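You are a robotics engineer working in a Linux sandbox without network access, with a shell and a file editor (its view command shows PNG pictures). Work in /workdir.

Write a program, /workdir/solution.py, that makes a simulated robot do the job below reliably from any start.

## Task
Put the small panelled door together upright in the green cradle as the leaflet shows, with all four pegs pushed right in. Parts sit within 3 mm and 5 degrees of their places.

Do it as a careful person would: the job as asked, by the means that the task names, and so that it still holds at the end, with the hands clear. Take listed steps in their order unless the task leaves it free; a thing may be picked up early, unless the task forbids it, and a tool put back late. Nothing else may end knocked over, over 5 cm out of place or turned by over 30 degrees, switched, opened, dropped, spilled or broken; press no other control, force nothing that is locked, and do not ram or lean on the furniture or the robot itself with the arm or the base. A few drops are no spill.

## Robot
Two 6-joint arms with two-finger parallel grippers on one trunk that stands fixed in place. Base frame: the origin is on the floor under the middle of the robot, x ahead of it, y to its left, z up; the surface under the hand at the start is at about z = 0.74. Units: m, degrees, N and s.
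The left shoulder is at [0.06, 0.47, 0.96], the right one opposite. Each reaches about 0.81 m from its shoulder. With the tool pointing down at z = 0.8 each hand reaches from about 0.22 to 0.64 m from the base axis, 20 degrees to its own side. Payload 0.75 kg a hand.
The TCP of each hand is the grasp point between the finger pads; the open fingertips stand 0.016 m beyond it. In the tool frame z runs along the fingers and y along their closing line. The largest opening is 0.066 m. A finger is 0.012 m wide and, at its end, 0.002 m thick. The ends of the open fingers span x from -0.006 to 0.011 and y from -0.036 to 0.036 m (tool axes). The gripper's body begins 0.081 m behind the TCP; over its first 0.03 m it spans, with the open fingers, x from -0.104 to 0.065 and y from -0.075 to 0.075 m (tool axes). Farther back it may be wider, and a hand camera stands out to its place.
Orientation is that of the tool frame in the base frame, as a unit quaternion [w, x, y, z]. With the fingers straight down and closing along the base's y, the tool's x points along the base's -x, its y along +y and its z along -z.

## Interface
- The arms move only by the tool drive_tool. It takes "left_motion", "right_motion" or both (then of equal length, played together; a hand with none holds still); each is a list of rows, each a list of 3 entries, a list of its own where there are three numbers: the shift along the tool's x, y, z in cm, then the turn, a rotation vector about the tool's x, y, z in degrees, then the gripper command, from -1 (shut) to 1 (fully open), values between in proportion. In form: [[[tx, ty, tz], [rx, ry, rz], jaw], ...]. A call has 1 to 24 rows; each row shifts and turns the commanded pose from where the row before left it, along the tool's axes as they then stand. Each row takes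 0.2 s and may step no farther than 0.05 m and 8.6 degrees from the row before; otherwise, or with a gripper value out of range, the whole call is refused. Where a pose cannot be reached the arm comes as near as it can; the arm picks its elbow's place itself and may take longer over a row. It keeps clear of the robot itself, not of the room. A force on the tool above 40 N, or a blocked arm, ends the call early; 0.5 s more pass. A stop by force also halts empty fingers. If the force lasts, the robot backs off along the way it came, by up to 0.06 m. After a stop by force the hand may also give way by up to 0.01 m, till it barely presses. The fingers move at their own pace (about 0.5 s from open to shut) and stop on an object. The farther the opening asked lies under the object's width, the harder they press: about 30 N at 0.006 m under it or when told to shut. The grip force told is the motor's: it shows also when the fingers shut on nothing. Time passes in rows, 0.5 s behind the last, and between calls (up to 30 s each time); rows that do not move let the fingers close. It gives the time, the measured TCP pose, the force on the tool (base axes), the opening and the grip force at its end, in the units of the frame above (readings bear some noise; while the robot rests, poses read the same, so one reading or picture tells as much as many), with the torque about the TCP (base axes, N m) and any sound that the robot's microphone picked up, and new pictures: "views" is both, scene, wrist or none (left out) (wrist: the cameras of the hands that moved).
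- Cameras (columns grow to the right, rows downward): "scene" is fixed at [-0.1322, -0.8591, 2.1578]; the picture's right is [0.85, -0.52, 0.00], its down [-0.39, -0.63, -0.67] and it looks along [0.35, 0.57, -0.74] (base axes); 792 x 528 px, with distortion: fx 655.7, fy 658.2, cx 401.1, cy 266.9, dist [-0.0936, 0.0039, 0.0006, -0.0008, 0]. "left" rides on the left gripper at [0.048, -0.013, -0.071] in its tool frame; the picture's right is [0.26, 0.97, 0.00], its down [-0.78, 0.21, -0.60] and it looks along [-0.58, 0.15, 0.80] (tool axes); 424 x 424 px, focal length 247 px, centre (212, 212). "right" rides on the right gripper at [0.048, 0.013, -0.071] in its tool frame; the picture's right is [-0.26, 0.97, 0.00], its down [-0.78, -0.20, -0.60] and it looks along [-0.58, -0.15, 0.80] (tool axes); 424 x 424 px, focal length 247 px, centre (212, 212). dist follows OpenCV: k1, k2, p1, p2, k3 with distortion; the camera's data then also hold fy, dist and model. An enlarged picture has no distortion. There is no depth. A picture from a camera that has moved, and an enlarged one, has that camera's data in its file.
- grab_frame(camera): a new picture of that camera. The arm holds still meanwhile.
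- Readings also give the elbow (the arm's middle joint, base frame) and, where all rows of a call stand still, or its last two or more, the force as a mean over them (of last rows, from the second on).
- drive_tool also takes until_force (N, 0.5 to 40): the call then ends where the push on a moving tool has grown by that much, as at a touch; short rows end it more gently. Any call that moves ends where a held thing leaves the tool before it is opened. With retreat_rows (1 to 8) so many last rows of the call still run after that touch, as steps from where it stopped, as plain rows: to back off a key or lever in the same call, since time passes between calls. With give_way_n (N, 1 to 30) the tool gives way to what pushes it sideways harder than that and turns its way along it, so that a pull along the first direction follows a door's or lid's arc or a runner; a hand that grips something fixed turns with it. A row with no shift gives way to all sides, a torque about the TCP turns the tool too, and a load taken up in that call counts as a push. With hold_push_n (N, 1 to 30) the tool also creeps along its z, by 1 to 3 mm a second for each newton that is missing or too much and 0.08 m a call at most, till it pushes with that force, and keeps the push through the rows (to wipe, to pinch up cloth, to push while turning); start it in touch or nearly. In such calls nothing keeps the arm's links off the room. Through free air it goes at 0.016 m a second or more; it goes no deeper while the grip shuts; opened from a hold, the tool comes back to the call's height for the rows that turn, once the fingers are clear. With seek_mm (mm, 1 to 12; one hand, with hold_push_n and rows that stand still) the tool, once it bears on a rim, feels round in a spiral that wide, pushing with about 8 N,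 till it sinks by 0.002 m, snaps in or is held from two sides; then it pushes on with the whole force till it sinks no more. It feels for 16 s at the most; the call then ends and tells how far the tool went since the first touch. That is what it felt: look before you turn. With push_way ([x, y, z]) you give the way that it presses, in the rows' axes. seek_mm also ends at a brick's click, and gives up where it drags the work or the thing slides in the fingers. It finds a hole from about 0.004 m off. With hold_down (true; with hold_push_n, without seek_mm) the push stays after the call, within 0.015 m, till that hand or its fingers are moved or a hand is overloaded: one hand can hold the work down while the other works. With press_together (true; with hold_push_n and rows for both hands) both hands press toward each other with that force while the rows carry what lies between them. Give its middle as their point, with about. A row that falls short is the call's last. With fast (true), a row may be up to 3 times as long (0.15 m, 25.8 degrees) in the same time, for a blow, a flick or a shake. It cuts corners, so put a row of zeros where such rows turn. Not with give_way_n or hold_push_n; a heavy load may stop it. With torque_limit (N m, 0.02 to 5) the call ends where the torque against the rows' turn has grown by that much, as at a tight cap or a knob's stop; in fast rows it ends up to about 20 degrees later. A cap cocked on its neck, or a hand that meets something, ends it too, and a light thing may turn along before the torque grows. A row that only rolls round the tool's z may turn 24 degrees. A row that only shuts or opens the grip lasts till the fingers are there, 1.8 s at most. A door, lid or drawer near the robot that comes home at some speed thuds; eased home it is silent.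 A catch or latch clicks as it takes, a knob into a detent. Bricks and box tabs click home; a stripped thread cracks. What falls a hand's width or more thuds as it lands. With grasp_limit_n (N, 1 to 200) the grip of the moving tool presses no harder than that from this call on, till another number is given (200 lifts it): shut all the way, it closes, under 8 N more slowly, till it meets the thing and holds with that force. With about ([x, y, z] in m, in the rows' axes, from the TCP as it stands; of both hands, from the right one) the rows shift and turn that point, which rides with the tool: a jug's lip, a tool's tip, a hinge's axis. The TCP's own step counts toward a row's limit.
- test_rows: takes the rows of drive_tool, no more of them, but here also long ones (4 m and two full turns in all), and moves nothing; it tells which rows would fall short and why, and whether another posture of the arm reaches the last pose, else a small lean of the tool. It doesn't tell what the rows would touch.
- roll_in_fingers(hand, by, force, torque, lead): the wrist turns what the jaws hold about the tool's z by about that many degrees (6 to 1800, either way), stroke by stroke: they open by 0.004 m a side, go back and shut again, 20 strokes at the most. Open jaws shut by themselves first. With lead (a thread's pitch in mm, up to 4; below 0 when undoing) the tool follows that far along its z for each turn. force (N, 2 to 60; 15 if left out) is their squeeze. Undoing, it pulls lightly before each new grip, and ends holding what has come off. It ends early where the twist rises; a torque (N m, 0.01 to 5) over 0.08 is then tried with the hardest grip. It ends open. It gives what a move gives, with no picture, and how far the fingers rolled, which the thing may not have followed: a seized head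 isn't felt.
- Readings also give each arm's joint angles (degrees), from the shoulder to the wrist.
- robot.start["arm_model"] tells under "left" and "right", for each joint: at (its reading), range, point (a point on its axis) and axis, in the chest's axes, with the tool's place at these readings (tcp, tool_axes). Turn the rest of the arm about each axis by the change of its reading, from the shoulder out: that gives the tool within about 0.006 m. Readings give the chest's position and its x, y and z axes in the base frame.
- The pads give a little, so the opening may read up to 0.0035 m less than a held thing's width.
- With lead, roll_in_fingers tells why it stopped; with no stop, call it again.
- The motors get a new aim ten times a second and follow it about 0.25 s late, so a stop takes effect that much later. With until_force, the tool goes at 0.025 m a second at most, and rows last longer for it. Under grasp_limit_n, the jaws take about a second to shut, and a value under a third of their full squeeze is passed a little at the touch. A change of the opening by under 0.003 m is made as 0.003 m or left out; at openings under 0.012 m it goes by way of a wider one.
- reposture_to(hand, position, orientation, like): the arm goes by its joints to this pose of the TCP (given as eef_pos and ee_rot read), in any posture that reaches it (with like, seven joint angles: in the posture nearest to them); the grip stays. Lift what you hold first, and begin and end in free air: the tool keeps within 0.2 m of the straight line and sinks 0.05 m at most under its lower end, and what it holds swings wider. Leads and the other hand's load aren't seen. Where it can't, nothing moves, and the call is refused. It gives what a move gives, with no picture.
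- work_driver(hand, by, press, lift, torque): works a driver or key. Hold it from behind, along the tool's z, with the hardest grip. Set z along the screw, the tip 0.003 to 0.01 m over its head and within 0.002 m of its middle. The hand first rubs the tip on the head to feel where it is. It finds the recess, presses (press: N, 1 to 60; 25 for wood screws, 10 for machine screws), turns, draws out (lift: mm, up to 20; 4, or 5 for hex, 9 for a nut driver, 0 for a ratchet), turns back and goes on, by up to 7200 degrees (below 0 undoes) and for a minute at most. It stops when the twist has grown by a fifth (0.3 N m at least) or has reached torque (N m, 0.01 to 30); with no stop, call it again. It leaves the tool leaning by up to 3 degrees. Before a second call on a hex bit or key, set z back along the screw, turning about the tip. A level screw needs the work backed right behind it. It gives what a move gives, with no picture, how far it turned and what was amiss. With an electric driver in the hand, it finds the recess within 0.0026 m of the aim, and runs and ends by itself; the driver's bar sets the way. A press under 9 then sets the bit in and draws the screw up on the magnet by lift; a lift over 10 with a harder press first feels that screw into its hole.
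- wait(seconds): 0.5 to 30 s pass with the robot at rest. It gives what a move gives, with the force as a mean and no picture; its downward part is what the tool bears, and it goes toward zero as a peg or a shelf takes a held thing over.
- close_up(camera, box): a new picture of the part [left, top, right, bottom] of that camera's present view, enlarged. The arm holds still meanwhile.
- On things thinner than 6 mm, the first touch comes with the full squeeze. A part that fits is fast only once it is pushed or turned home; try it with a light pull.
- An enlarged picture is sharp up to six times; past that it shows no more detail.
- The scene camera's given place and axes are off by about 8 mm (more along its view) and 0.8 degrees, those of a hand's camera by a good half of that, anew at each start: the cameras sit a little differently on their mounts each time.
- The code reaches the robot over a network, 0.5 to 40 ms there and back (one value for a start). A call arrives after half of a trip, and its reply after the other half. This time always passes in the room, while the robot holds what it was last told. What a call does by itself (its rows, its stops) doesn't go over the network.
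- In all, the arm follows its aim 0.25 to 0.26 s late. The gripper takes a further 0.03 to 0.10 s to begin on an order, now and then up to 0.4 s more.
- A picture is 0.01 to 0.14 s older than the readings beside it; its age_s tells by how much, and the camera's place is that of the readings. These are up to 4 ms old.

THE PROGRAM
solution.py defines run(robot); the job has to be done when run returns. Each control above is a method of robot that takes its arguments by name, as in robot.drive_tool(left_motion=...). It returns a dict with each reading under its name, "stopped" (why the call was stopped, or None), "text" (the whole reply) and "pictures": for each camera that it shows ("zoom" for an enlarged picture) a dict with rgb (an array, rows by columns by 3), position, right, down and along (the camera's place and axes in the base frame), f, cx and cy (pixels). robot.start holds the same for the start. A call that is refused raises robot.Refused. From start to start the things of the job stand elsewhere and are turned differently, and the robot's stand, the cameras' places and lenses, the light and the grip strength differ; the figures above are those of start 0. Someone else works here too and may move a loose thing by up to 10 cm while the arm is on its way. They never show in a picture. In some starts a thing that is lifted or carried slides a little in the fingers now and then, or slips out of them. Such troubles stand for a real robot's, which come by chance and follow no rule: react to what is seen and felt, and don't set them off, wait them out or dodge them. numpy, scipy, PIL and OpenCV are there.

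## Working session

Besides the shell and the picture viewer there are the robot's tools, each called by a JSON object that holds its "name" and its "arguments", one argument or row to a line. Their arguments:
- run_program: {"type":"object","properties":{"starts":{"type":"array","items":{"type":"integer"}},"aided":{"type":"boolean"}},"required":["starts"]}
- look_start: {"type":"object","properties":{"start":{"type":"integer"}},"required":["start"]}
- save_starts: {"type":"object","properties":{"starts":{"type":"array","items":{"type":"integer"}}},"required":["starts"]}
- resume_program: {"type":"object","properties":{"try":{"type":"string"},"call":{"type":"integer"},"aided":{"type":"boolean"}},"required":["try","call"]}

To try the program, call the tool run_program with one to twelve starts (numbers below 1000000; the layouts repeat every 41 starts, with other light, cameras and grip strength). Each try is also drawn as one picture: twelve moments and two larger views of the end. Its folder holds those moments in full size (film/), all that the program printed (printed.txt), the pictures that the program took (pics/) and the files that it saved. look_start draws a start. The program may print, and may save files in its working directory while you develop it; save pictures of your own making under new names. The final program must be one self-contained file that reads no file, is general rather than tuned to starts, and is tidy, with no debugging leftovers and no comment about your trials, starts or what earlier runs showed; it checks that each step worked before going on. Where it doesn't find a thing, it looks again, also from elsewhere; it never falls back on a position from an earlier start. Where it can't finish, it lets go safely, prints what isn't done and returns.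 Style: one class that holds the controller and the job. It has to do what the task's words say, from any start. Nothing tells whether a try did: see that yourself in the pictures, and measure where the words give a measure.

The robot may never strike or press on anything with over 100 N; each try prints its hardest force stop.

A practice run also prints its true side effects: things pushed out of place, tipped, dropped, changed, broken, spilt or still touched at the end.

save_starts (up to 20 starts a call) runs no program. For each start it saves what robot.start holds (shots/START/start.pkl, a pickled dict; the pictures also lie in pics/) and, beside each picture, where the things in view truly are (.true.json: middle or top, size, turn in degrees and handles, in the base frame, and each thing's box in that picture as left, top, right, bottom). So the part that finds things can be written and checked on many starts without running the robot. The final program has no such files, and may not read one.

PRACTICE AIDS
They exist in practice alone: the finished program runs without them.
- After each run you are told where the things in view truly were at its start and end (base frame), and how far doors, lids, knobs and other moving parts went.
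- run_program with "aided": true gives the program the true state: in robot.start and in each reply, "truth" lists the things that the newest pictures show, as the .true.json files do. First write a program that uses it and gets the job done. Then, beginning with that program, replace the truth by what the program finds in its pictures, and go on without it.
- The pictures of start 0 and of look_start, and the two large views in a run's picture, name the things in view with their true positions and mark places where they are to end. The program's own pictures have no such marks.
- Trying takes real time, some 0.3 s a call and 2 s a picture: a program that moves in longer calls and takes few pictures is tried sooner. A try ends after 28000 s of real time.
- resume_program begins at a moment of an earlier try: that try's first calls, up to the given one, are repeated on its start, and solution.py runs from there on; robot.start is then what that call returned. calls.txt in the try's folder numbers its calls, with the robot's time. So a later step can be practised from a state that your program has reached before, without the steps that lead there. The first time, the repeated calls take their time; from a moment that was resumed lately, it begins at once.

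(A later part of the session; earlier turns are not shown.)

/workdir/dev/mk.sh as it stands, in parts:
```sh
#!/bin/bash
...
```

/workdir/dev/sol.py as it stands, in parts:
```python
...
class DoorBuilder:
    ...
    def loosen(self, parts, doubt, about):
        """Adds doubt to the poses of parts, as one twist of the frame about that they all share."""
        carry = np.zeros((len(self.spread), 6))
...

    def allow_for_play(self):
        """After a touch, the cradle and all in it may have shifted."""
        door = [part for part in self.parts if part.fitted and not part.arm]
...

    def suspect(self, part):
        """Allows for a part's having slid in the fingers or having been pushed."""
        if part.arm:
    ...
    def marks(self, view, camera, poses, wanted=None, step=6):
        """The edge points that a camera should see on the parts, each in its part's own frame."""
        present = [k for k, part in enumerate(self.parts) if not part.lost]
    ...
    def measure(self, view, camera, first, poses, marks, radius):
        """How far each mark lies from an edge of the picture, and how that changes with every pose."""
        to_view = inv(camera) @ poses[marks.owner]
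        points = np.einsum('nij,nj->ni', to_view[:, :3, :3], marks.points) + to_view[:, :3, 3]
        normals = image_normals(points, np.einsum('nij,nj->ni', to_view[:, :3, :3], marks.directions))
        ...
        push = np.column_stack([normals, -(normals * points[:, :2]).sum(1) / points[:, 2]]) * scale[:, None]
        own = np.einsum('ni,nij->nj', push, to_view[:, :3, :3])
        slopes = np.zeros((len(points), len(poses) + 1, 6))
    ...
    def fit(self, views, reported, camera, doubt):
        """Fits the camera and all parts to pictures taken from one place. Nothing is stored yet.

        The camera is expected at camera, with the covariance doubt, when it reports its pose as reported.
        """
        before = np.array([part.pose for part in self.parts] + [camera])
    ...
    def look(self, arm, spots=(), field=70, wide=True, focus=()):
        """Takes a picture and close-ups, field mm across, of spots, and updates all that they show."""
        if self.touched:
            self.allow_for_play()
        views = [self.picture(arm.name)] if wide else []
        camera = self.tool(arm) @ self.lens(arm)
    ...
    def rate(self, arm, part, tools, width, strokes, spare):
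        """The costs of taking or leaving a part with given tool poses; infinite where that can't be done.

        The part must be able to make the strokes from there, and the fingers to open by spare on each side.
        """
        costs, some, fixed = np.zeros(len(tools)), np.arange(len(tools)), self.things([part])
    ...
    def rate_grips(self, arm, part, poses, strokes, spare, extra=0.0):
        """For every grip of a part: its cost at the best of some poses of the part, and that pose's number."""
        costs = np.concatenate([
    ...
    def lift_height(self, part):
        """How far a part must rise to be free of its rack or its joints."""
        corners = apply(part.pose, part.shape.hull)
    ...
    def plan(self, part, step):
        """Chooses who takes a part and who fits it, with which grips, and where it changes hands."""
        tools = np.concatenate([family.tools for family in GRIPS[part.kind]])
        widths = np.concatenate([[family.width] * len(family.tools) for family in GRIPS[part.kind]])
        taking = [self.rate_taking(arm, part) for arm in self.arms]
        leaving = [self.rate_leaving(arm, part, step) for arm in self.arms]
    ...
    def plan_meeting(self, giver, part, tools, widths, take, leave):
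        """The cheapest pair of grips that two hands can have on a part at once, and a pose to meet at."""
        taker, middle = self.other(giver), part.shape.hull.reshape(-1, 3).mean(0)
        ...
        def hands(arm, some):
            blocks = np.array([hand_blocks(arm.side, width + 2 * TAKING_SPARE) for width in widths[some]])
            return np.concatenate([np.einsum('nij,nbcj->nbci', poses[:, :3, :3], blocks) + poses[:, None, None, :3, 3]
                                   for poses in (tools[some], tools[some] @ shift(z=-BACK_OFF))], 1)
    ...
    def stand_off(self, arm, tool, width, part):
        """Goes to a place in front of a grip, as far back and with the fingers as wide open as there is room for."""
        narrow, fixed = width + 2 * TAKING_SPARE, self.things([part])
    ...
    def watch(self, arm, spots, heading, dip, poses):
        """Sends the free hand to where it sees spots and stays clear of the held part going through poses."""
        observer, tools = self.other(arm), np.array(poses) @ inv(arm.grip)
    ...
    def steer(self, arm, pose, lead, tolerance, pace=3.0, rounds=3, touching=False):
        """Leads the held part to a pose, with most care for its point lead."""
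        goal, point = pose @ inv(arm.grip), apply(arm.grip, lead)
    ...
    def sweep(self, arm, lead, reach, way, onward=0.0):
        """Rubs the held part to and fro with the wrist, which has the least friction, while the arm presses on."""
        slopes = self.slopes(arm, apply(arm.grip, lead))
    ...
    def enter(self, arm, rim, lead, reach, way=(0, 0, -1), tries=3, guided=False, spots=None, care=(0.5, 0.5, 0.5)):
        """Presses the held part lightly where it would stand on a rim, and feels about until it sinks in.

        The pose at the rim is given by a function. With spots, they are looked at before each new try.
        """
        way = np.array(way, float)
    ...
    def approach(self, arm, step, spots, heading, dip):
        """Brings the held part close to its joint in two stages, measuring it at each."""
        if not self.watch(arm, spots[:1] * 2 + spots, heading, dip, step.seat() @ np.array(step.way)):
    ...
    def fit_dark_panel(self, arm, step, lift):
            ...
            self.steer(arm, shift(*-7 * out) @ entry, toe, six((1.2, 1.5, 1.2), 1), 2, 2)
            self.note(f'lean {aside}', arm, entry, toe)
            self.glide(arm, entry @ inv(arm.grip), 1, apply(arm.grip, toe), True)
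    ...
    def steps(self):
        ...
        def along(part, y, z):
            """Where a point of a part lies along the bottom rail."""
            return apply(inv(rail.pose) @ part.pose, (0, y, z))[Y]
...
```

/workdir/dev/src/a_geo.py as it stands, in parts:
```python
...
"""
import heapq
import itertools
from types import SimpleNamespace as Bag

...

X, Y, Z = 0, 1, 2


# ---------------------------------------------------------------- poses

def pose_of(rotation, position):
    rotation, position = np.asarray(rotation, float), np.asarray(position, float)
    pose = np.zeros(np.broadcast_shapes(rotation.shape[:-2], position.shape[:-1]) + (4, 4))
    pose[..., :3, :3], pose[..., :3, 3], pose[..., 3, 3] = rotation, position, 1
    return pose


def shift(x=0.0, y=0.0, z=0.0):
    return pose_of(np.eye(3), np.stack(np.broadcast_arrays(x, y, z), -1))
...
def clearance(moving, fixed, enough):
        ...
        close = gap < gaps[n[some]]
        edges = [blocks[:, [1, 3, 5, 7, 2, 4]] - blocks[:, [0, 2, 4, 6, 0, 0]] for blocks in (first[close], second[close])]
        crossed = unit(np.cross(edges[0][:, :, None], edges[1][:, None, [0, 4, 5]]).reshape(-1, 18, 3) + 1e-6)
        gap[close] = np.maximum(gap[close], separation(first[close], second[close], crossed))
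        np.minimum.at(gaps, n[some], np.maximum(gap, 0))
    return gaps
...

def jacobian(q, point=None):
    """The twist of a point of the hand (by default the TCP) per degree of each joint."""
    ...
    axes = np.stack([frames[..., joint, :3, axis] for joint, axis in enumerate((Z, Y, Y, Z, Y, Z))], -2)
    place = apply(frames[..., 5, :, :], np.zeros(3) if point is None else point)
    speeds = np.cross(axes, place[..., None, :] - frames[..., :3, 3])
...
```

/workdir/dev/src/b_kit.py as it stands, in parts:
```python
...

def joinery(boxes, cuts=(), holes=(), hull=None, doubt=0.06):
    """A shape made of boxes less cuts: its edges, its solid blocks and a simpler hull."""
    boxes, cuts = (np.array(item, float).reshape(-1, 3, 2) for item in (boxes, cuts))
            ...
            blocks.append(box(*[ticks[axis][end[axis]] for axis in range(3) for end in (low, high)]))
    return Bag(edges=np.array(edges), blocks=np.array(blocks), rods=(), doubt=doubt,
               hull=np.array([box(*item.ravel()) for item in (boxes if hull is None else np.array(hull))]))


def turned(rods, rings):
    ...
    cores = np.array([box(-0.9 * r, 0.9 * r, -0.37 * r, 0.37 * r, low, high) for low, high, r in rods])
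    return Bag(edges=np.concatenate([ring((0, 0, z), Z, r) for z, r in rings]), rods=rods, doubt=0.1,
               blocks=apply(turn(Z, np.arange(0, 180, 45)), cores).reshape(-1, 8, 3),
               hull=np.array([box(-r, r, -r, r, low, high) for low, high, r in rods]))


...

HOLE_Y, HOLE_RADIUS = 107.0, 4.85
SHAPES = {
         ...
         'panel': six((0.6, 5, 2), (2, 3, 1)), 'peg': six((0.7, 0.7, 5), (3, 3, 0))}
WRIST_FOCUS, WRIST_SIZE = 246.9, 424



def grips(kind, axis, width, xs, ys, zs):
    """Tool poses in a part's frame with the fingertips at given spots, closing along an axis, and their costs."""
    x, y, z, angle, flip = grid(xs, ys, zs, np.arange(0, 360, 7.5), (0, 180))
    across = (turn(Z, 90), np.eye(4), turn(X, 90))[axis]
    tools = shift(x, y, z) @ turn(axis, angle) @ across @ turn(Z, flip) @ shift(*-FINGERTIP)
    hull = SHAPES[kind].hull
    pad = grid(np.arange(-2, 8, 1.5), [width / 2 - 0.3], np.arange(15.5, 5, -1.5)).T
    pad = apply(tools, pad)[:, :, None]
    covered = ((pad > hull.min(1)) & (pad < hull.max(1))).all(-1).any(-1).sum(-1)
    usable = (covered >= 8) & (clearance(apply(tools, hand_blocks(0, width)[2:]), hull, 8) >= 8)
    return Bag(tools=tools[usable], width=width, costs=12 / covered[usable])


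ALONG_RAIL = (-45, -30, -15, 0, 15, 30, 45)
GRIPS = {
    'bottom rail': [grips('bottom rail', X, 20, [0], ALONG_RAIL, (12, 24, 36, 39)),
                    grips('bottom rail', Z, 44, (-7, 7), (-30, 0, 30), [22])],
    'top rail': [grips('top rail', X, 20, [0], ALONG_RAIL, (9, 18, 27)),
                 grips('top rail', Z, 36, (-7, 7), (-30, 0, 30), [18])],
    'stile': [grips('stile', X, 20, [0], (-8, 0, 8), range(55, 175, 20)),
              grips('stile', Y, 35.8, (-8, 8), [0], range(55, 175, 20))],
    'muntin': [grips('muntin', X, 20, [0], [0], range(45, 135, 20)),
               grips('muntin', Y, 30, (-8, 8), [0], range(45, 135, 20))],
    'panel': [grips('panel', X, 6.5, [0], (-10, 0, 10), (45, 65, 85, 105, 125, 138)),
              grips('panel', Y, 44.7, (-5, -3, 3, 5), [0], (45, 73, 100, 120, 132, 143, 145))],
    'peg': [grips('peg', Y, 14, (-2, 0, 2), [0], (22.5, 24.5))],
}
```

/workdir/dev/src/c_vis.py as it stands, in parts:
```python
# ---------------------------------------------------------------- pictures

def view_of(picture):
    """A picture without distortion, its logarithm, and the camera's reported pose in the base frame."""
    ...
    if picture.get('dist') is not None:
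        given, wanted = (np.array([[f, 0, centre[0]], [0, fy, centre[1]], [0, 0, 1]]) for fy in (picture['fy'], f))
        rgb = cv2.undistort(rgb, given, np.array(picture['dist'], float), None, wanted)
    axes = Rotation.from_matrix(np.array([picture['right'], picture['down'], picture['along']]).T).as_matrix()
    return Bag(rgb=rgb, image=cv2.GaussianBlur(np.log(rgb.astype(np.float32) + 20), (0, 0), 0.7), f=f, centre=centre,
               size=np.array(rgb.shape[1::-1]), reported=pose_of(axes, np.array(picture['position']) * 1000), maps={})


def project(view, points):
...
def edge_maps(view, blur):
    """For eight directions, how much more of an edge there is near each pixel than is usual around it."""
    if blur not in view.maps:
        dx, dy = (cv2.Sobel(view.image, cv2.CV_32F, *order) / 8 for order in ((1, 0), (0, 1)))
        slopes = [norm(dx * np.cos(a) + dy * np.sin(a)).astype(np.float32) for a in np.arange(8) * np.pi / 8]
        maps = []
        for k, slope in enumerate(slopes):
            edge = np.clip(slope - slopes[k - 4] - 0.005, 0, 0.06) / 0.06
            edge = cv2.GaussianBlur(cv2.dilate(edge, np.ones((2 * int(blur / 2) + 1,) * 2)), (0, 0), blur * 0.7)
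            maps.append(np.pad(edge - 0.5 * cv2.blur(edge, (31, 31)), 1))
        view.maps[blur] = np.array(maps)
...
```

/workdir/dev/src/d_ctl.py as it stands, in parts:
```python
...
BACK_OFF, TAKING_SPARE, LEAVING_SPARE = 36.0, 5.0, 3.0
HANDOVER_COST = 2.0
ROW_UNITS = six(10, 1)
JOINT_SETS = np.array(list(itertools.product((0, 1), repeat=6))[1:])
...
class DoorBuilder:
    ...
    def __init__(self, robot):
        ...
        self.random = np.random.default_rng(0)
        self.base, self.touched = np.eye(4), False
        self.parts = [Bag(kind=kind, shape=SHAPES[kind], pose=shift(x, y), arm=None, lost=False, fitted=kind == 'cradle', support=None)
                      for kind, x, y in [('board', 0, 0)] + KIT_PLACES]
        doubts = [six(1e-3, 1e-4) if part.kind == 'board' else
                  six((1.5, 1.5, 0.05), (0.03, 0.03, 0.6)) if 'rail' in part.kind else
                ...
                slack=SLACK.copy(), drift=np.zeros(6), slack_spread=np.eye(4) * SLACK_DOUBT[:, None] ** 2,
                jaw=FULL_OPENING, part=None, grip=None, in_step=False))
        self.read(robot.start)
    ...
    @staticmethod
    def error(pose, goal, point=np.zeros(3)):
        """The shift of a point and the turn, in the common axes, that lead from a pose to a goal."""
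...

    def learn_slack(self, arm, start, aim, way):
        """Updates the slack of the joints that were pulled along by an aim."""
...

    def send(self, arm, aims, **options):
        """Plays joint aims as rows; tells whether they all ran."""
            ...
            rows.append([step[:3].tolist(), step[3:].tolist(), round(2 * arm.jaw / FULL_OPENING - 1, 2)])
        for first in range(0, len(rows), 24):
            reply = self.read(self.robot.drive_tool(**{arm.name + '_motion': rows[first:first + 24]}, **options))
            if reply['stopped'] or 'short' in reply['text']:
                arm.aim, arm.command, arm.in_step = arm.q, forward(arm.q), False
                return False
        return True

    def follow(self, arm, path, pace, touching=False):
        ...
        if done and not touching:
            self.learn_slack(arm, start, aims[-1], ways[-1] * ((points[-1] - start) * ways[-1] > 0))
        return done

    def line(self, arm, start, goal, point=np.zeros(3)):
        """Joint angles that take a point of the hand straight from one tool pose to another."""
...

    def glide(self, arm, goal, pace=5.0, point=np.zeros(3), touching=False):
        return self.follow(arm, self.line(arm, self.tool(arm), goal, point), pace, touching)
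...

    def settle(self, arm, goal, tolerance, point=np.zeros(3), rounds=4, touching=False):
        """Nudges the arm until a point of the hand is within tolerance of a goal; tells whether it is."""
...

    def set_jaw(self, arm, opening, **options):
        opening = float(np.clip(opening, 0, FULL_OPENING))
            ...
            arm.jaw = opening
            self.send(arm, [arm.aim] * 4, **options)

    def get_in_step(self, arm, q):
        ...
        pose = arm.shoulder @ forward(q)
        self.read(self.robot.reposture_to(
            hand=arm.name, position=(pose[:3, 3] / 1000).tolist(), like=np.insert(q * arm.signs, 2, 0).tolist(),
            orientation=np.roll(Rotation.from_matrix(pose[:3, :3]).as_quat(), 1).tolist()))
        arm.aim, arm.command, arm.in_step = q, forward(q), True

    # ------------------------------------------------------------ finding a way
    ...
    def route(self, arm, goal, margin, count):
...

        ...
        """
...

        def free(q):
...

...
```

```bash
cd /workdir/runs; ls 024_start1 | grep -v "^L0\|^ck_"; python3 - <<'E'
import re,glob,numpy as np,collections
np.set_printoptions(precision=1,suppress=True,linewidth=200)
R=collections.defaultdict(list)
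for f in glob.glob('02[45]_*/printed.txt'):
    L=open(f).read().split('\n')
    for i,l in enumerate(L):
        m=re.search(r'STEP (\d+) True',l)
        if m and L[i-1].strip().startswith('focus') and L[i-3].strip().startswith('focus'):
            v=[np.array(re.search(r'\[(.*?)\]',L[j]).group(1).split(),float) for j in (i-3,i-1)]
            R[int(m.group(1))].append(v[0]+v[1])
for k in sorted(R): a=np.array(R[k]); print(k,len(a),'mean',a.mean(0),'maxabs',abs(a).max(0))
E
grep -h "^\[.*plan " 024_start1/printed.txt 025_start2/printed.txt| sed 's/np.float64//g; s/np.int64//g; s/array//g; s/  */ /g' | cut -c1-220
```

```text
calls.txt
film
film.png
moves.pk
pics
printed.txt
solution.py
0 15 mean [ 0.1 -0.2 -0.   0.   0.2 -0. ] maxabs [0.7 0.8 0.  0.  0.6 0.2]
1 15 mean [-0.1 -0.  -0.2  0.1  0.1  0. ] maxabs [1.  0.9 1.6 1.3 0.7 0.5]
2 12 mean [-0.2 -0.1 -0.1  0.   0.1 -0.1] maxabs [0.6 0.8 1.  0.3 0.3 0.8]
3 11 mean [ 0.3 -0.5  0.8 -0.  -3.6 -0.4] maxabs [1.  1.1 1.4 0.1 5.1 1.4]
4 11 mean [ 0.2 -0.5  0.8 -0.  -3.6 -0.8] maxabs [1.2 1.4 1.9 0.1 5.8 2.2]
5 10 mean [-0.  -0.8 -0.   0.   0.2 -0.2] maxabs [0.4 1.6 0.1 0.1 0.4 1.1]
6 10 mean [-0.1  0.4 -0.  -0.  -0.   0. ] maxabs [0.3 1.1 0.  0.1 0.1 0.3]
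7 10 mean [-0.1 -0.5 -0.2 -0.   0.1  0.4] maxabs [0.7 1.5 0.9 0.4 0.4 1.1]
8 9 mean [ 0.1  0.3 -0.   0.  -0.   0.2] maxabs [0.6 2.6 0.  0.1 0.2 0.7]
9 8 mean [-0.1  0.2 -0.  -0.  -0.2 -0.2] maxabs [0.4 0.6 0.  0.1 0.4 0.5]
10 8 mean [-0.2 -0.3  0.1 -0.  -0.   0.2] maxabs [1.2 1.3 0.5 0.2 0.3 0.8]
11 7 mean [-0.5 -0.4  0.6 -0.  -2.9 -0.3] maxabs [0.8 1.6 1.4 0.3 5.  3.9]
12 7 mean [-0.8 -0.   0.6 -0.  -3.1  0.2] maxabs [2.8 1.3 1.6 0.1 7.2 2.1]
[46 t=137 r=126] plan bottom rail cost 4.8 lift 6.0 dt=0.6 [('left', (20), ([ 0., 0., 39.]), ([ 0. , -0.5 , -0.87]))] None
[84 t=206 r=202] plan stile cost 7.9 lift 0.0 dt=1.8 [('left', (35.8), ([ -8., 0., 155.]), ([ 0.38, 0. , -0.92])), ('right', (35.8), ([-8., 0., 55.]), ([-0.92, 0. , -0.38]))] [-189.61 -6.46 104.86 3.57 -0.79 -65.11]
[136 t=330 r=317] plan stile cost 3.5 lift 0.0 dt=0.4 [('left', (20.0), ([ 0., 0., 75.]), ([ 0. , -0.71, -0.71]))] None
[174 t=408 r=398] plan peg cost 4.2 lift 0.0 dt=1.8 [('left', (14), ([ 0., 0., 25.]), ([ 0.23, 0.56, -0.79]))] None
[212 t=496 r=472] plan peg cost 3.5 lift 0.0 dt=1.7 [('left', (14), ([-0., 0., 25.]), ([ 0. , 0.61, -0.79]))] None
[245 t=568 r=541] plan muntin cost 3.4 lift 0.0 dt=0.5 [('left', (30), ([ 8., 0., 45.]), ([ 0.79, 0. , -0.61]))] None
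[282 t=646 r=602] plan panel cost 5.9 lift 0.0 dt=0.5 [('right', (44.7), ([ 3., 0., 143.]), ([ 0.97, 0. , -0.26]))] None
[340 t=764 r=710] plan panel cost 11.6 lift 0.0 dt=2.4 [('right', (6.5), ([ 0., -10., 45.]), ([ 0. , 0.97, -0.26])), ('left', (44.7), ([ 3., 0., 143.]), ([ 0.97, 0. , -0.26]))] [-169.2 -2.06 140.13 -11.47 7. 8.4 ]
[400 t=903 r=841] plan panel cost 9.2 lift 7.0 dt=1.1 [('right', (44.7), ([ 3., 0., 145.]), ([ 0.92, 0. , -0.38]))] None
[460 t=1025 r=971] plan panel cost 13.6 lift 7.0 dt=3.5 [('right', (44.7), ([ 3., 0., 73.]), ([ 0.92, 0. , -0.38])), ('left', (44.7), ([ -5., 0., 145.]), ([-0.87, 0. , -0.5 ]))] [-138.35 -66.5 223.79 1.15 -9.81 96.54]
[551 t=1212 r=1219] plan top rail cost 2.9 lift 0.0 dt=0.4 [('left', (20), ([ 0., 0., 27.]), ([ 0. , -0.79, -0.61]))] None
[620 t=1314 r=1369] plan peg cost 3.0 lift 0.0 dt=2.3 [('left', (14), ([-2., 1., 24.]), ([ 0.12, -0.05, -0.99]))] None
[654 t=1396 r=1451] plan peg cost 2.5 lift 0.0 dt=2.7 [('left', (14), ([-0., 0., 24.]), ([-0., 0., -1.]))] None
[47 t=138 r=181] plan bottom rail cost 4.9 lift 6.0 dt=0.7 [('left', (20), ([ 0., 0., 39.]), ([ 0. , -0.61, -0.79]))] None
[85 t=206 r=264] plan stile cost 7.9 lift 0.0 dt=1.5 [('left', (35.8), ([ -8., 0., 155.]), ([ 0.26, 0. , -0.97])), ('right', (35.8), ([-8., 0., 55.]), ([-0.92, 0. , -0.38]))] [-215.89 -36.38 170.16 -1.77 -13.76 -69.65]
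[140 t=331 r=435] plan stile cost 3.5 lift 0.0 dt=0.3 [('left', (20.0), ([ 0., 0., 75.]), ([ 0. , -0.71, -0.71]))] None
[177 t=402 r=518] plan peg cost 4.4 lift 0.0 dt=0.9 [('left', (14), ([ 0., 0., 25.]), ([-0.27, -0.65, -0.71]))] None
[215 t=487 r=607] plan peg cost 3.5 lift 0.0 dt=0.9 [('left', (14), ([-1., -1., 25.]), ([-0.43, -0.43, -0.79]))] None
[252 t=563 r=689] plan muntin cost 3.6 lift 0.0 dt=0.4 [('left', (30), ([ 8., 0., 45.]), ([ 0.79, 0. , -0.61]))] None
[296 t=653 r=780] plan panel cost 6.4 lift 0.0 dt=0.4 [('right', (44.7), ([ 3., 0., 143.]), ([ 0.97, 0. , -0.26]))] None
[346 t=750 r=879] plan panel cost 11.7 lift 0.0 dt=1.5 [('right', (6.5), ([ 0., -10., 65.]), ([ 0. , 0.97, -0.26])), ('left', (44.7), ([ 3., 0., 143.]), ([ 0.97, 0. , -0.26]))] [-210.41 55.19 298.2 25.42 19.97 -56.92]
[411 t=901 r=1023] plan panel cost 8.8 lift 7.0 dt=0.7 [('right', (44.7), ([ 3., 0., 145.]), ([ 0.92, 0. , -0.38]))] None
[467 t=1001 r=1133] plan panel cost 13.5 lift 7.0 dt=2.5 [('right', (44.7), ([ 3., 0., 73.]), ([ 0.92, 0. , -0.38])), ('left', (44.7), ([ -5., 0., 145.]), ([-0.87, 0. , -0.5 ]))] [-255.36 -59.93 216.34 10.83 4.69 110.39]
[542 t=1148 r=1307] plan top rail cost 3.1 lift 0.0 dt=0.2 [('left', (20), ([ 0., 15., 27.]), ([ 0. , -0.79, -0.61]))] None
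[618 t=1254 r=1459] plan peg cost 3.0 lift 0.0 dt=1.2 [('left', (14), ([ 0., 0., 24.]), ([ 0.24, -0.1 , -0.97]))] None
[652 t=1326 r=1537] plan peg cost 2.5 lift 0.0 dt=0.9 [('left', (14), ([ 0., -0., 24.]), ([ 0., -0., -1.]))] None
```

```bash
cd /workdir/runs; grep -h -A0 "STEP \(3\|4\|11\|12\|5\|8\|9\) True" 024_start*/printed.txt | sed 's/  */ /g' | cut -c1-170 | head -32; cat ../dev/t_mock.py; cat ../dev/sub.py; cp -r ../dev/src ../dev/src_025
```

```text
[211 t=491 r=469] STEP 3 True peg true [ -6. -107. 58.] yaw 92.0 tilt 93 est-true [-0.27 -0.45 -0.13] rot [ -0.46 -95.26 -1.81]
--
[244 t=562 r=539] STEP 4 True peg true [ -6. 106. 58.] yaw -97.0 tilt 93 est-true [ 1.35 1.51 -1.45] rot [ -1.02 -95.11 -1.62]
--
[281 t=644 r=601] STEP 5 True muntin true [ 1. -2. 145.] yaw -90.0 tilt 90 est-true [ 0.38 -0.17 -0.49] rot [0.04 0.07 0.09]
--
[459 t=1023 r=966] STEP 8 True panel true [ 1. -29. 145.] yaw -90.0 tilt 90 est-true [ 0.38 -0.15 -0.55] rot [-0.03 -0.04 0.24]
--
[550 t=1210 r=1217] STEP 9 True panel true [ 1. 29. 145.] yaw 90.0 tilt 90 est-true [-0.52 -0.24 -0.57] rot [-0.03 -0.31 -0.01]
--
[653 t=1391 r=1447] STEP 11 True peg true [ -6. -108. 228.] yaw -82.0 tilt 93 est-true [ 0.67 2.33 -1.14] rot [ -0.18 -94.96 -0.87]
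--
[687 t=1464 r=1517] STEP 12 True peg true [ -6. 107. 228.] yaw 73.0 tilt 93 est-true [ 0.86 0.59 -0.7 ] rot [ 1.6 -92.82 1.39]
--
[227 t=513 r=476] STEP 3 True peg true [ -7. -107. 58.] yaw 92.0 tilt 93 est-true [ 0.28 -0.25 -0.11] rot [ -0.82 -94.82 -0.58]
--
[265 t=593 r=551] STEP 4 True peg true [ -6. 107. 58.] yaw -84.0 tilt 93 est-true [-0.36 -0.98 -0.41] rot [ -0.43 -94.2 -1.42]
--
[312 t=692 r=626] STEP 5 True muntin true [ 0. -1. 145.] yaw -90.0 tilt 90 est-true [ 1.07 -0.17 -0.58] rot [0.07 0.13 0.14]
--
[509 t=1130 r=1048] STEP 8 True panel true [ 0. -28. 145.] yaw 90.0 tilt 90 est-true [ 0.87 -0.65 -0.56] rot [-0.11 -0.23 0.71]
--
[594 t=1304 r=1268] STEP 9 True panel true [ 0. 30. 145.] yaw 91.0 tilt 90 est-true [ 0.03 -0.9 -0.55] rot [-0.06 -0.07 -0.02]
--
[699 t=1497 r=1508] STEP 11 True peg true [ -7. -107. 228.] yaw 83.0 tilt 93 est-true [ 0.91 -0.67 0.05] rot [ -1.13 -91.79 -1.44]
--
[736 t=1573 r=1583] STEP 12 True peg true [ -7. 107. 228.] yaw 85.0 tilt 93 est-true [ 0.6 0.39 -0.59] rot [ -1.66 -93.13 -1.8 ]
--
[218 t=511 r=490] STEP 3 True peg true [ -5. -107. 58.] yaw -85.0 tilt 93 est-true [-0.73 -0.9 0.11] rot [ -0.77 -93.24 -0.49]
--
[253 t=590 r=560] STEP 4 True peg true [ -6. 106. 58.] yaw -85.0 tilt 92 est-true [-0.24 -0.14 -0.12] rot [ 0.56 -94.74 -0.51]
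--
import sys
exec(open('/workdir/dev/sol.py').read()); exec(open('/workdir/dev/tail.py').read())
st = pickle.load(open('/workdir/shots/0/start.pkl', 'rb'))
class Mock(DoorBuilder):
    verbose = 0
    def __init__(s, cx, cy, seed):
        super().__init__(Bag(start=st)); s.base = inv(shift(cx, cy, 759)); s.t = 0; s.random = np.random.default_rng(seed); s.pics = 0; s.calls = 0
        for a in s.arms:
            a.slack = a.slack * 0; a.model[6:12] = s.random.normal(0, 2, 6); a.q = a.aim = s.rest_joints(a); a.in_step = True; a.sightings = [0] * 7
    def learn_slack(s, *a): pass
    def send(s, arm, aims, **o):
        aims = np.array(aims); s.t += 0.5 + 0.2 * len(aims); s.calls += 1
        fixed = np.concatenate([s.things(), s.body(s.other(arm))])
        g = clearance(s.body(arm, aims, loaded=False)[:, 2:], fixed, 3).min()
        if g < 1: print('      TOUCH', arm.name, round(g, 1), sys._getframe(2).f_code.co_name, sys._getframe(3).f_code.co_name, sys._getframe(4).f_code.co_name)
        room = np.minimum(aims - JOINT_LOW, JOINT_HIGH - aims).min(0)
        if room.min() < -0.5: print('      LIMIT', arm.name, room, sys._getframe(2).f_code.co_name, sys._getframe(3).f_code.co_name, sys._getframe(4).f_code.co_name)
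        arm.aim = arm.q = aims[-1]
        arm.opening = arm.jaw or s.width - 0.7
        if arm.part: arm.part.pose = s.tool(arm) @ arm.grip
        return True
    def take(s, arm, part, grip, width):
        s.width = width; return super().take(arm, part, grip, width)
    def look(s, arm, spots=(), field=70, wide=True, focus=()):
        s.pics += 1 + len(spots)
        view = Bag(f=WRIST_FOCUS, centre=np.array([212., 212]), size=np.array([424, 424]), name=arm.name)
        m = s.marks(view, s.tool(arm) @ s.lens(arm), np.array([p.pose for p in s.parts])); n = np.bincount(m.owner, minlength=15)
        for p in s.parts: p.support = 1.0 if n[p.number] >= (3 if len(spots) else 10) else None
        if focus and focus[0].support is None: print('      UNSEEN', arm.name, focus[0].kind, n[focus[0].number], sys._getframe(1).f_code.co_name)
        return True
    def viewpoint(s, *a, **k):
        q = super().viewpoint(*a, **k)
        if q is None: print('      NO VIEWPOINT', a[0].name, a[1:4])
        return q
    def move(s, arm, *a, **k):
        t = time.time(); ok = super().move(arm, *a, **k)
        if not ok or time.time() - t > 5: print('      MOVE', ok, arm.name, f'{time.time() - t:.1f}s', sys._getframe(1).f_code.co_name)
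        return ok
    def plan(s, part, step):
        t = time.time(); p = super().plan(part, step)
        s.info = 'NO PLAN' if p is None else f'cost {p.cost:.1f} lift {p.lift} dt={time.time() - t:.1f} ' + ' '.join(f'{a.name} {w} {apply(step.seat() @ p.twin @ g, FINGERTIP).round()} {(p.twin @ g)[:3, 2]}' for a, g, w in p.holds)
        return p
if __name__ == '__main__':
    for arg in sys.argv[1:]:
        cx, cy, seed = map(int, arg.split(','))
        d = Mock(cx, cy, seed); print('LAYOUT', arg)
        for k, step in enumerate(d.steps()):
            t, t0 = time.time(), d.t; ok = d.do(step)
            print(f'  {k} {step.part.kind} {"ok" if ok else "FAILED"} sim {d.t - t0:.0f} cpu {time.time() - t:.0f}', d.info, flush=True)
            if not ok:
                for a in d.arms: a.part = None; a.q = a.aim = d.rest_joints(a)
                step.part.arm = None; step.part.pose = step.seat(); step.part.fitted = True
        print('  total', d.t, d.calls, d.pics)
def sub(f,a,b):
    f='/workdir/dev/src/'+f if not f.startswith('/') else f
    s=open(f).read(); assert s.count(a)==1,(f,a,s.count(a)); open(f,'w').write(s.replace(a,b))
```

```bash
cd /workdir/dev; python3 - <<'E'
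from sub import sub
# ---- geometry
sub('a_geo.py','import heapq\nimport itertools\n','import contextlib\nimport itertools\n')
sub('a_geo.py','''X, Y, Z = 0, 1, 2

''','''X, Y, Z = 0, 1, 2
ORIGIN = np.zeros(3)


class Setback(Exception):
    """A step went wrong; the message says how."""


def ensure(condition, trouble):
    if not condition:
        raise Setback(trouble)

''')
sub('a_geo.py','''        edges = [blocks[:, [1, 3, 5, 7, 2, 4]] - blocks[:, [0, 2, 4, 6, 0, 0]] for blocks in (first[close], second[close])]
        crossed = unit(np.cross(edges[0][:, :, None], edges[1][:, None, [0, 4, 5]]).reshape(-1, 18, 3) + 1e-6)
        gap[close] = np.maximum(gap[close], separation(first[close], second[close], crossed))
''','''        first, second = first[close], second[close]
        edges = [blocks[:, [1, 3, 5, 7, 2, 4]] - blocks[:, [0, 2, 4, 6, 0, 0]] for blocks in (first, second)]
        crossed = unit(np.cross(edges[0][:, :, None], edges[1][:, None, [0, 4, 5]]).reshape(-1, 18, 3) + 1e-6)
        gap[close] = np.maximum(gap[close], separation(first, second, crossed))
''')
sub('a_geo.py','''def jacobian(q, point=None):''','''def jacobian(q, point=ORIGIN):''')
sub('a_geo.py','''apply(frames[..., 5, :, :], np.zeros(3) if point is None else point)''','''apply(frames[..., 5, :, :], point)''')
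# ---- kit
s=open('src/b_kit.py').read()
a=s.index('def joinery'); 
s=s.replace('''def joinery(boxes''','''def shape_of(edges, blocks, hull, rods=(), doubt=0.1):
    """Edges to be seen, solid blocks that hide them, a simpler hull to keep clear of, and the edges' doubt."""
    low, high = hull.min((0, 1)), hull.max((0, 1))
    return Bag(edges=np.array(edges), blocks=np.array(blocks), hull=hull, rods=rods, doubt=doubt,
               middle=(low + high) / 2, size=high - low, axis=np.eye(3)[np.argmax(high - low)])


def joinery(boxes''')
s=s.replace('''"""A shape made of boxes less cuts: its edges, its solid blocks and a simpler hull."""''','''"""A shape made of boxes less cuts, with the mouths of its peg holes."""''')
s=s.replace('''    return Bag(edges=np.array(edges), blocks=np.array(blocks), rods=(), doubt=doubt,
               hull=np.array([box(*item.ravel()) for item in (boxes if hull is None else np.array(hull))]))
''','''    hull = np.array([box(*item.ravel()) for item in (boxes if hull is None else np.array(hull))])
    return shape_of(edges, blocks, hull, doubt=doubt)
''')
s=s.replace('''    return Bag(edges=np.concatenate([ring((0, 0, z), Z, r) for z, r in rings]), rods=rods, doubt=0.1,
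               blocks=apply(turn(Z, np.arange(0, 180, 45)), cores).reshape(-1, 8, 3),
               hull=np.array([box(-r, r, -r, r, low, high) for low, high, r in rods]))
''','''    return shape_of(np.concatenate([ring((0, 0, z), Z, r) for z, r in rings]),
                    apply(turn(Z, np.arange(0, 180, 45)), cores).reshape(-1, 8, 3),
                    np.array([box(-r, r, -r, r, low, high) for low, high, r in rods]), rods)
''')
s=s[:s.index('HOLE_Y, HOLE_RADIUS')]+'''def grips(kind, axis, width, xs, ys, zs):
    """Tool poses in a part's frame with the fingertips at given spots, closing along an axis.

    A grip costs more the less of the pads it uses and the less room it leaves the part to slide down.
    """
    x, y, z, angle, flip = grid(xs, ys, zs, np.arange(0, 360, 7.5), (0, 180))
    across = (turn(Z, 90), np.eye(4), turn(X, 90))[axis]
    tools = shift(x, y, z) @ turn(axis, angle) @ across @ turn(Z, flip) @ shift(*-FINGERTIP)
    hull = SHAPES[kind].hull
    pad = grid(np.arange(-2, 8, 1.5), [width / 2 - 0.3], np.arange(15.5, 5, -1.5)).T
    pad = apply(tools, pad)[:, :, None]
    covered = ((pad > hull.min(1)) & (pad < hull.max(1))).all(-1).any(-1).sum(-1)
    usable = (covered >= 8) & (clearance(apply(tools, hand_blocks(0, width)[2:]), hull, 8) >= 8)
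    shallow = np.maximum(0, 1 - (hull[..., Z].max() - z[usable]) / 19.5)
    return Bag(tools=tools[usable], width=width, costs=12 / covered[usable] + 8 * shallow)


def lying(shape):
    """The pose in which a shape lies along x with its middle at the origin, on its broad side."""
    along = turn(Y, 97 if shape.rods else 90) if shape.axis[Z] else turn(Z, 90) @ turn(Y, 90)
    return along @ shift(*-shape.middle)


HOLE_Y, HOLE_RADIUS = 107.0, 4.85
SHAPES = {
    'board': joinery([(-210, 109.5, -389.5, 389.5, -18, 0), (17, 63, 177, 381, 0, 34.6),
                      (-46, 66, -350, -190, 0, 24.5), (-105.4, -75, 169.4, 351, 0, 15.8),
                      (-49.7, -35.5, -102, 102, 0, 8), (-25, 25, 145.5, 160, 0, 8), (-25, 25, -160, -145.5, 0, 8)],
                     doubt=0.3),
    'cradle': joinery([(-35, 35, -145, 145, 0, 45), (10.45, 35, -145, 145, 0, 75)],
                      [(-10.45, 10.45, -125.5, 125.5, 36, 80)]),
    'bottom rail': rail(44, (35, 45)),
    'top rail': rail(36, (-1, 9)),
    'stile': joinery([(-10, 10, -17.9, 17.9, 0, 209.9)],
                     [(-3.85, 3.85, -20, 20, 173.5, 211), (-3.85, 3.85, -20, 20, -1, 44.5),
                      (-3.85, 3.85, -20, -8.9, -1, 211)], [(x, 0, z) for x in (-10, 10) for z in (22, 192)]),
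    'muntin': joinery([(-10, -3.85, -15, 15, 8.4, 137.4), (3.85, 10, -15, 15, 8.4, 137.4),
                       (-3.5, 3.5, -6, 6, 0, 145.8), (-3.85, 3.85, -6, 6, 8.4, 137.4)],
                      hull=[(-10, 10, -15, 15, 8.4, 137.4), (-3.5, 3.5, -6, 6, 0, 145.8)]),
    'panel': joinery([(-3.2, 3.2, -22.35, 22.35, 0, 145.9)], doubt=0.15),
    'peg': turned([(2, 19, 4), (19, 30, 7)], [(0, 2.4), (19, 7), (30, 7), (31, 6)]),
}
WEIGHTS = {'bottom rail': 0.11, 'top rail': 0.09, 'stile': 0.075, 'muntin': 0.045, 'panel': 0.03, 'peg': 0.002}

# The board's racks, and where parts are first looked for on it.
KIT_PLACES = [('cradle', 0, 0), ('bottom rail', -100, 0), ('top rail', -165, 0), ('stile', 40, 350), ('stile', 40, 275),
              ('muntin', 40, 205), *[('panel', x, y) for x in (-30, 50) for y in (-225, -315)],
              *[('peg', -90, y) for y in (335, 285, 235, 185)]]
SEARCH_SPOTS = np.array([(-90, y, 30) for y in (0, 150, -150, 310, -310)]
                        + [(110, y, 50) for y in (0, 200, -200)] + [(0, y, 30) for y in (460, -460)], float)

# What stands around the board: the table, a wall, the leaflet, and other things at the table's far end.
ROOM = np.array([box(-270, 600, -1500, 700, -200, -19), box(-900, 600, 625, 900, -200, 900),
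                 box(185, 400, -260, 300, -19, 290), box(-270, 600, -1500, -560, -19, 50)])

# How far a part in the door may move when the door is touched, and when it is pushed itself.
PLAY = {'bottom rail': six((0.25, 0.3, 0.03), (0.02, 0.1, 0.08)), 'top rail': six((0.7, 0.7, 0.3), (0.1, 0.3, 0.3)),
        'stile': six((0.25, 0.3, 0.05), (0.25, 0.25, 0.4)), 'muntin': six((0.2, 0.4, 0.05), (0.15, 0.2, 0.5)),
        'panel': six((0.3, 0.5, 0.05), (0.15, 0.2, 0.5)), 'peg': six(0.5, (1, 1, 0))}
UPSET = {'bottom rail': six((1, 1, 4), (1.5, 2, 0.5)), 'top rail': six((2, 2, 4), (1.5, 1, 1)),
         'stile': six((0.5, 1, 2), (2, 1.2, 1)), 'muntin': six((0.5, 4, 1.5), (1.5, 2, 1)),
         'panel': six((1, 5, 2), (2, 2, 3)), 'peg': six((0.7, 0.7, 5), (3, 3, 0))}

# How near to its place a part's middle must be to be home, and to be in its joint at all.
HOME = {'bottom rail': six((2, 2, 1.8), (1, 3, 1)), 'top rail': six((2.5, 2.5, 1.8), (1, 3, 2)),
        'stile': six((2.8, 2.2, 2), (1.5, 2, 3)), 'muntin': six((2.5, 2.3, 2), (2, 3, 4)),
        'panel': six((2.5, 2.3, 2), (2, 3, 4)), 'peg': six((3.5, 3.5, 1.8), (12, 12, 180))}
ENGAGED = {'bottom rail': six((5, 6, 12), (4, 12, 3)), 'top rail': six((5, 6, 14), (5, 8, 3)),
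           'stile': six((6, 8, 30), (5, 5, 5)), 'muntin': six((5, 25, 6), (6, 5, 8)),
           'panel': six((6, 9, 14), (5, 5, 15)), 'peg': six((5, 5, 15), (20, 20, 180))}

ALONG_RAIL = (-45, -30, -15, 0, 15, 30, 45)
GRIPS = {
    'bottom rail': [grips('bottom rail', X, 20, [0], ALONG_RAIL, (12, 24, 36, 39)),
                    grips('bottom rail', Z, 44, (-5, 5), (-30, 0, 30), [22])],
    'top rail': [grips('top rail', X, 20, [0], ALONG_RAIL, (9, 16, 27)),
                 grips('top rail', Z, 36, (-5, 5), (-30, 0, 30), [18])],
    'stile': [grips('stile', X, 20, [0], (-8, 0, 8), range(55, 175, 20)),
              grips('stile', Y, 35.8, (-8, -3, 3, 8), [0], range(55, 175, 20))],
    'muntin': [grips('muntin', X, 20, [0], [0], range(45, 135, 20)),
               grips('muntin', Y, 30, (-8, -3, 3, 8), [0], range(45, 135, 20))],
    'panel': [grips('panel', X, 6.5, [0], (-10, 0, 10), (45, 65, 85, 105, 125, 138)),
              grips('panel', Y, 44.7, (-5, -3, -1, 0, 1, 3, 5), [0], (45, 73, 100, 126, 143, 145))],
    'peg': [grips('peg', Y, 14, (-2, 0, 2), [0], (22.5, 24.5))],
}


'''
open('src/b_kit.py','w').write(s)
# ---- pictures
sub('c_vis.py','''def view_of(picture):''','''WRIST_FOCUS, WRIST_SIZE = 246.9, 424


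def view_of(picture):''')
sub('c_vis.py','''        given, wanted = (np.array([[f, 0, centre[0]], [0, fy, centre[1]], [0, 0, 1]]) for fy in (picture['fy'], f))
''','''        given, wanted = (np.array([[f, 0, centre[0]], [0, fy, centre[1]], [0, 0, 1]]) for fy in (picture['fy'], f))
''')
sub('c_vis.py','''    return Bag(rgb=rgb, image=cv2.GaussianBlur(np.log(rgb.astype(np.float32) + 20), (0, 0), 0.7), f=f, centre=centre,
               size=np.array(rgb.shape[1::-1]), reported=pose_of(axes, np.array(picture['position']) * 1000), maps={})
''','''    return Bag(rgb=rgb, image=cv2.GaussianBlur(np.log(rgb.astype(np.float32) + 20), (0, 0), 0.7), f=f, centre=centre,
               size=np.array(rgb.shape[1::-1]), reported=pose_of(axes, np.array(picture['position']) * 1000),
               maps={}, mask=1, toll=0)
''')
sub('c_vis.py','''    """For eight directions, how much more of an edge there is near each pixel than is usual around it."""''',
'''    """For eight directions, how much more of an edge there is near each pixel than is usual around it.

    Edges count only within the view's mask, and there they must exceed its toll.
    """''')
sub('c_vis.py','''0, 0.06) / 0.06
''','''0, 0.06) / 0.06 * view.mask
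''')
sub('c_vis.py','''np.pad(edge - 0.5 * cv2.blur(edge, (31, 31)), 1)''','''np.pad(edge - (0.5 * cv2.blur(edge, (31, 31)) + view.toll) * view.mask, 1)''')
# ---- control
sub('d_ctl.py','''        self.parts = [Bag(kind=kind, shape=SHAPES[kind], pose=shift(x, y), arm=None, lost=False, fitted=kind == 'cradle', support=None)
                      for kind, x, y in [('board', 0, 0)] + KIT_PLACES]
''','''        self.parts = [Bag(kind=kind, shape=SHAPES[kind], pose=shift(x, y), rack=shift(x, y), arm=None, lost=False,
                          fitted=kind == 'cradle', support=None) for kind, x, y in [('board', 0, 0)] + KIT_PLACES]
''')
sub('d_ctl.py','''jaw=FULL_OPENING, part=None, grip=None, in_step=False))''','''jaw=FULL_OPENING, part=None, grip=None, width=0, in_step=False, views=[]))''')
sub('d_ctl.py','''    def error(pose, goal, point=np.zeros(3)):''','''    def error(pose, goal, point=ORIGIN):''')
sub('d_ctl.py','''    def line(self, arm, start, goal, point=np.zeros(3)):''','''    def line(self, arm, start, goal, point=ORIGIN):''')
sub('d_ctl.py','''pace=5.0, point=np.zeros(3), touching''','''pace=5.0, point=ORIGIN, touching''')
sub('d_ctl.py','''tolerance, point=np.zeros(3), rounds=4''','''tolerance, point=ORIGIN, rounds=4''')
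sub('d_ctl.py','''    def learn_slack(self, arm, start, aim, way):''','''    def learn_slack(self, arm, aim, way):''')
sub('d_ctl.py','''self.learn_slack(arm, start, aims[-1]''','''self.learn_slack(arm, aims[-1]''')
sub('d_ctl.py','''    def send(self, arm, aims, **options):''','''    def mind_the_grips(self):
        """Ends the step if a hand has lost its part."""
        for arm in self.arms:
            if arm.part and arm.opening < arm.width - 4.5:
                part, arm.part = arm.part, None
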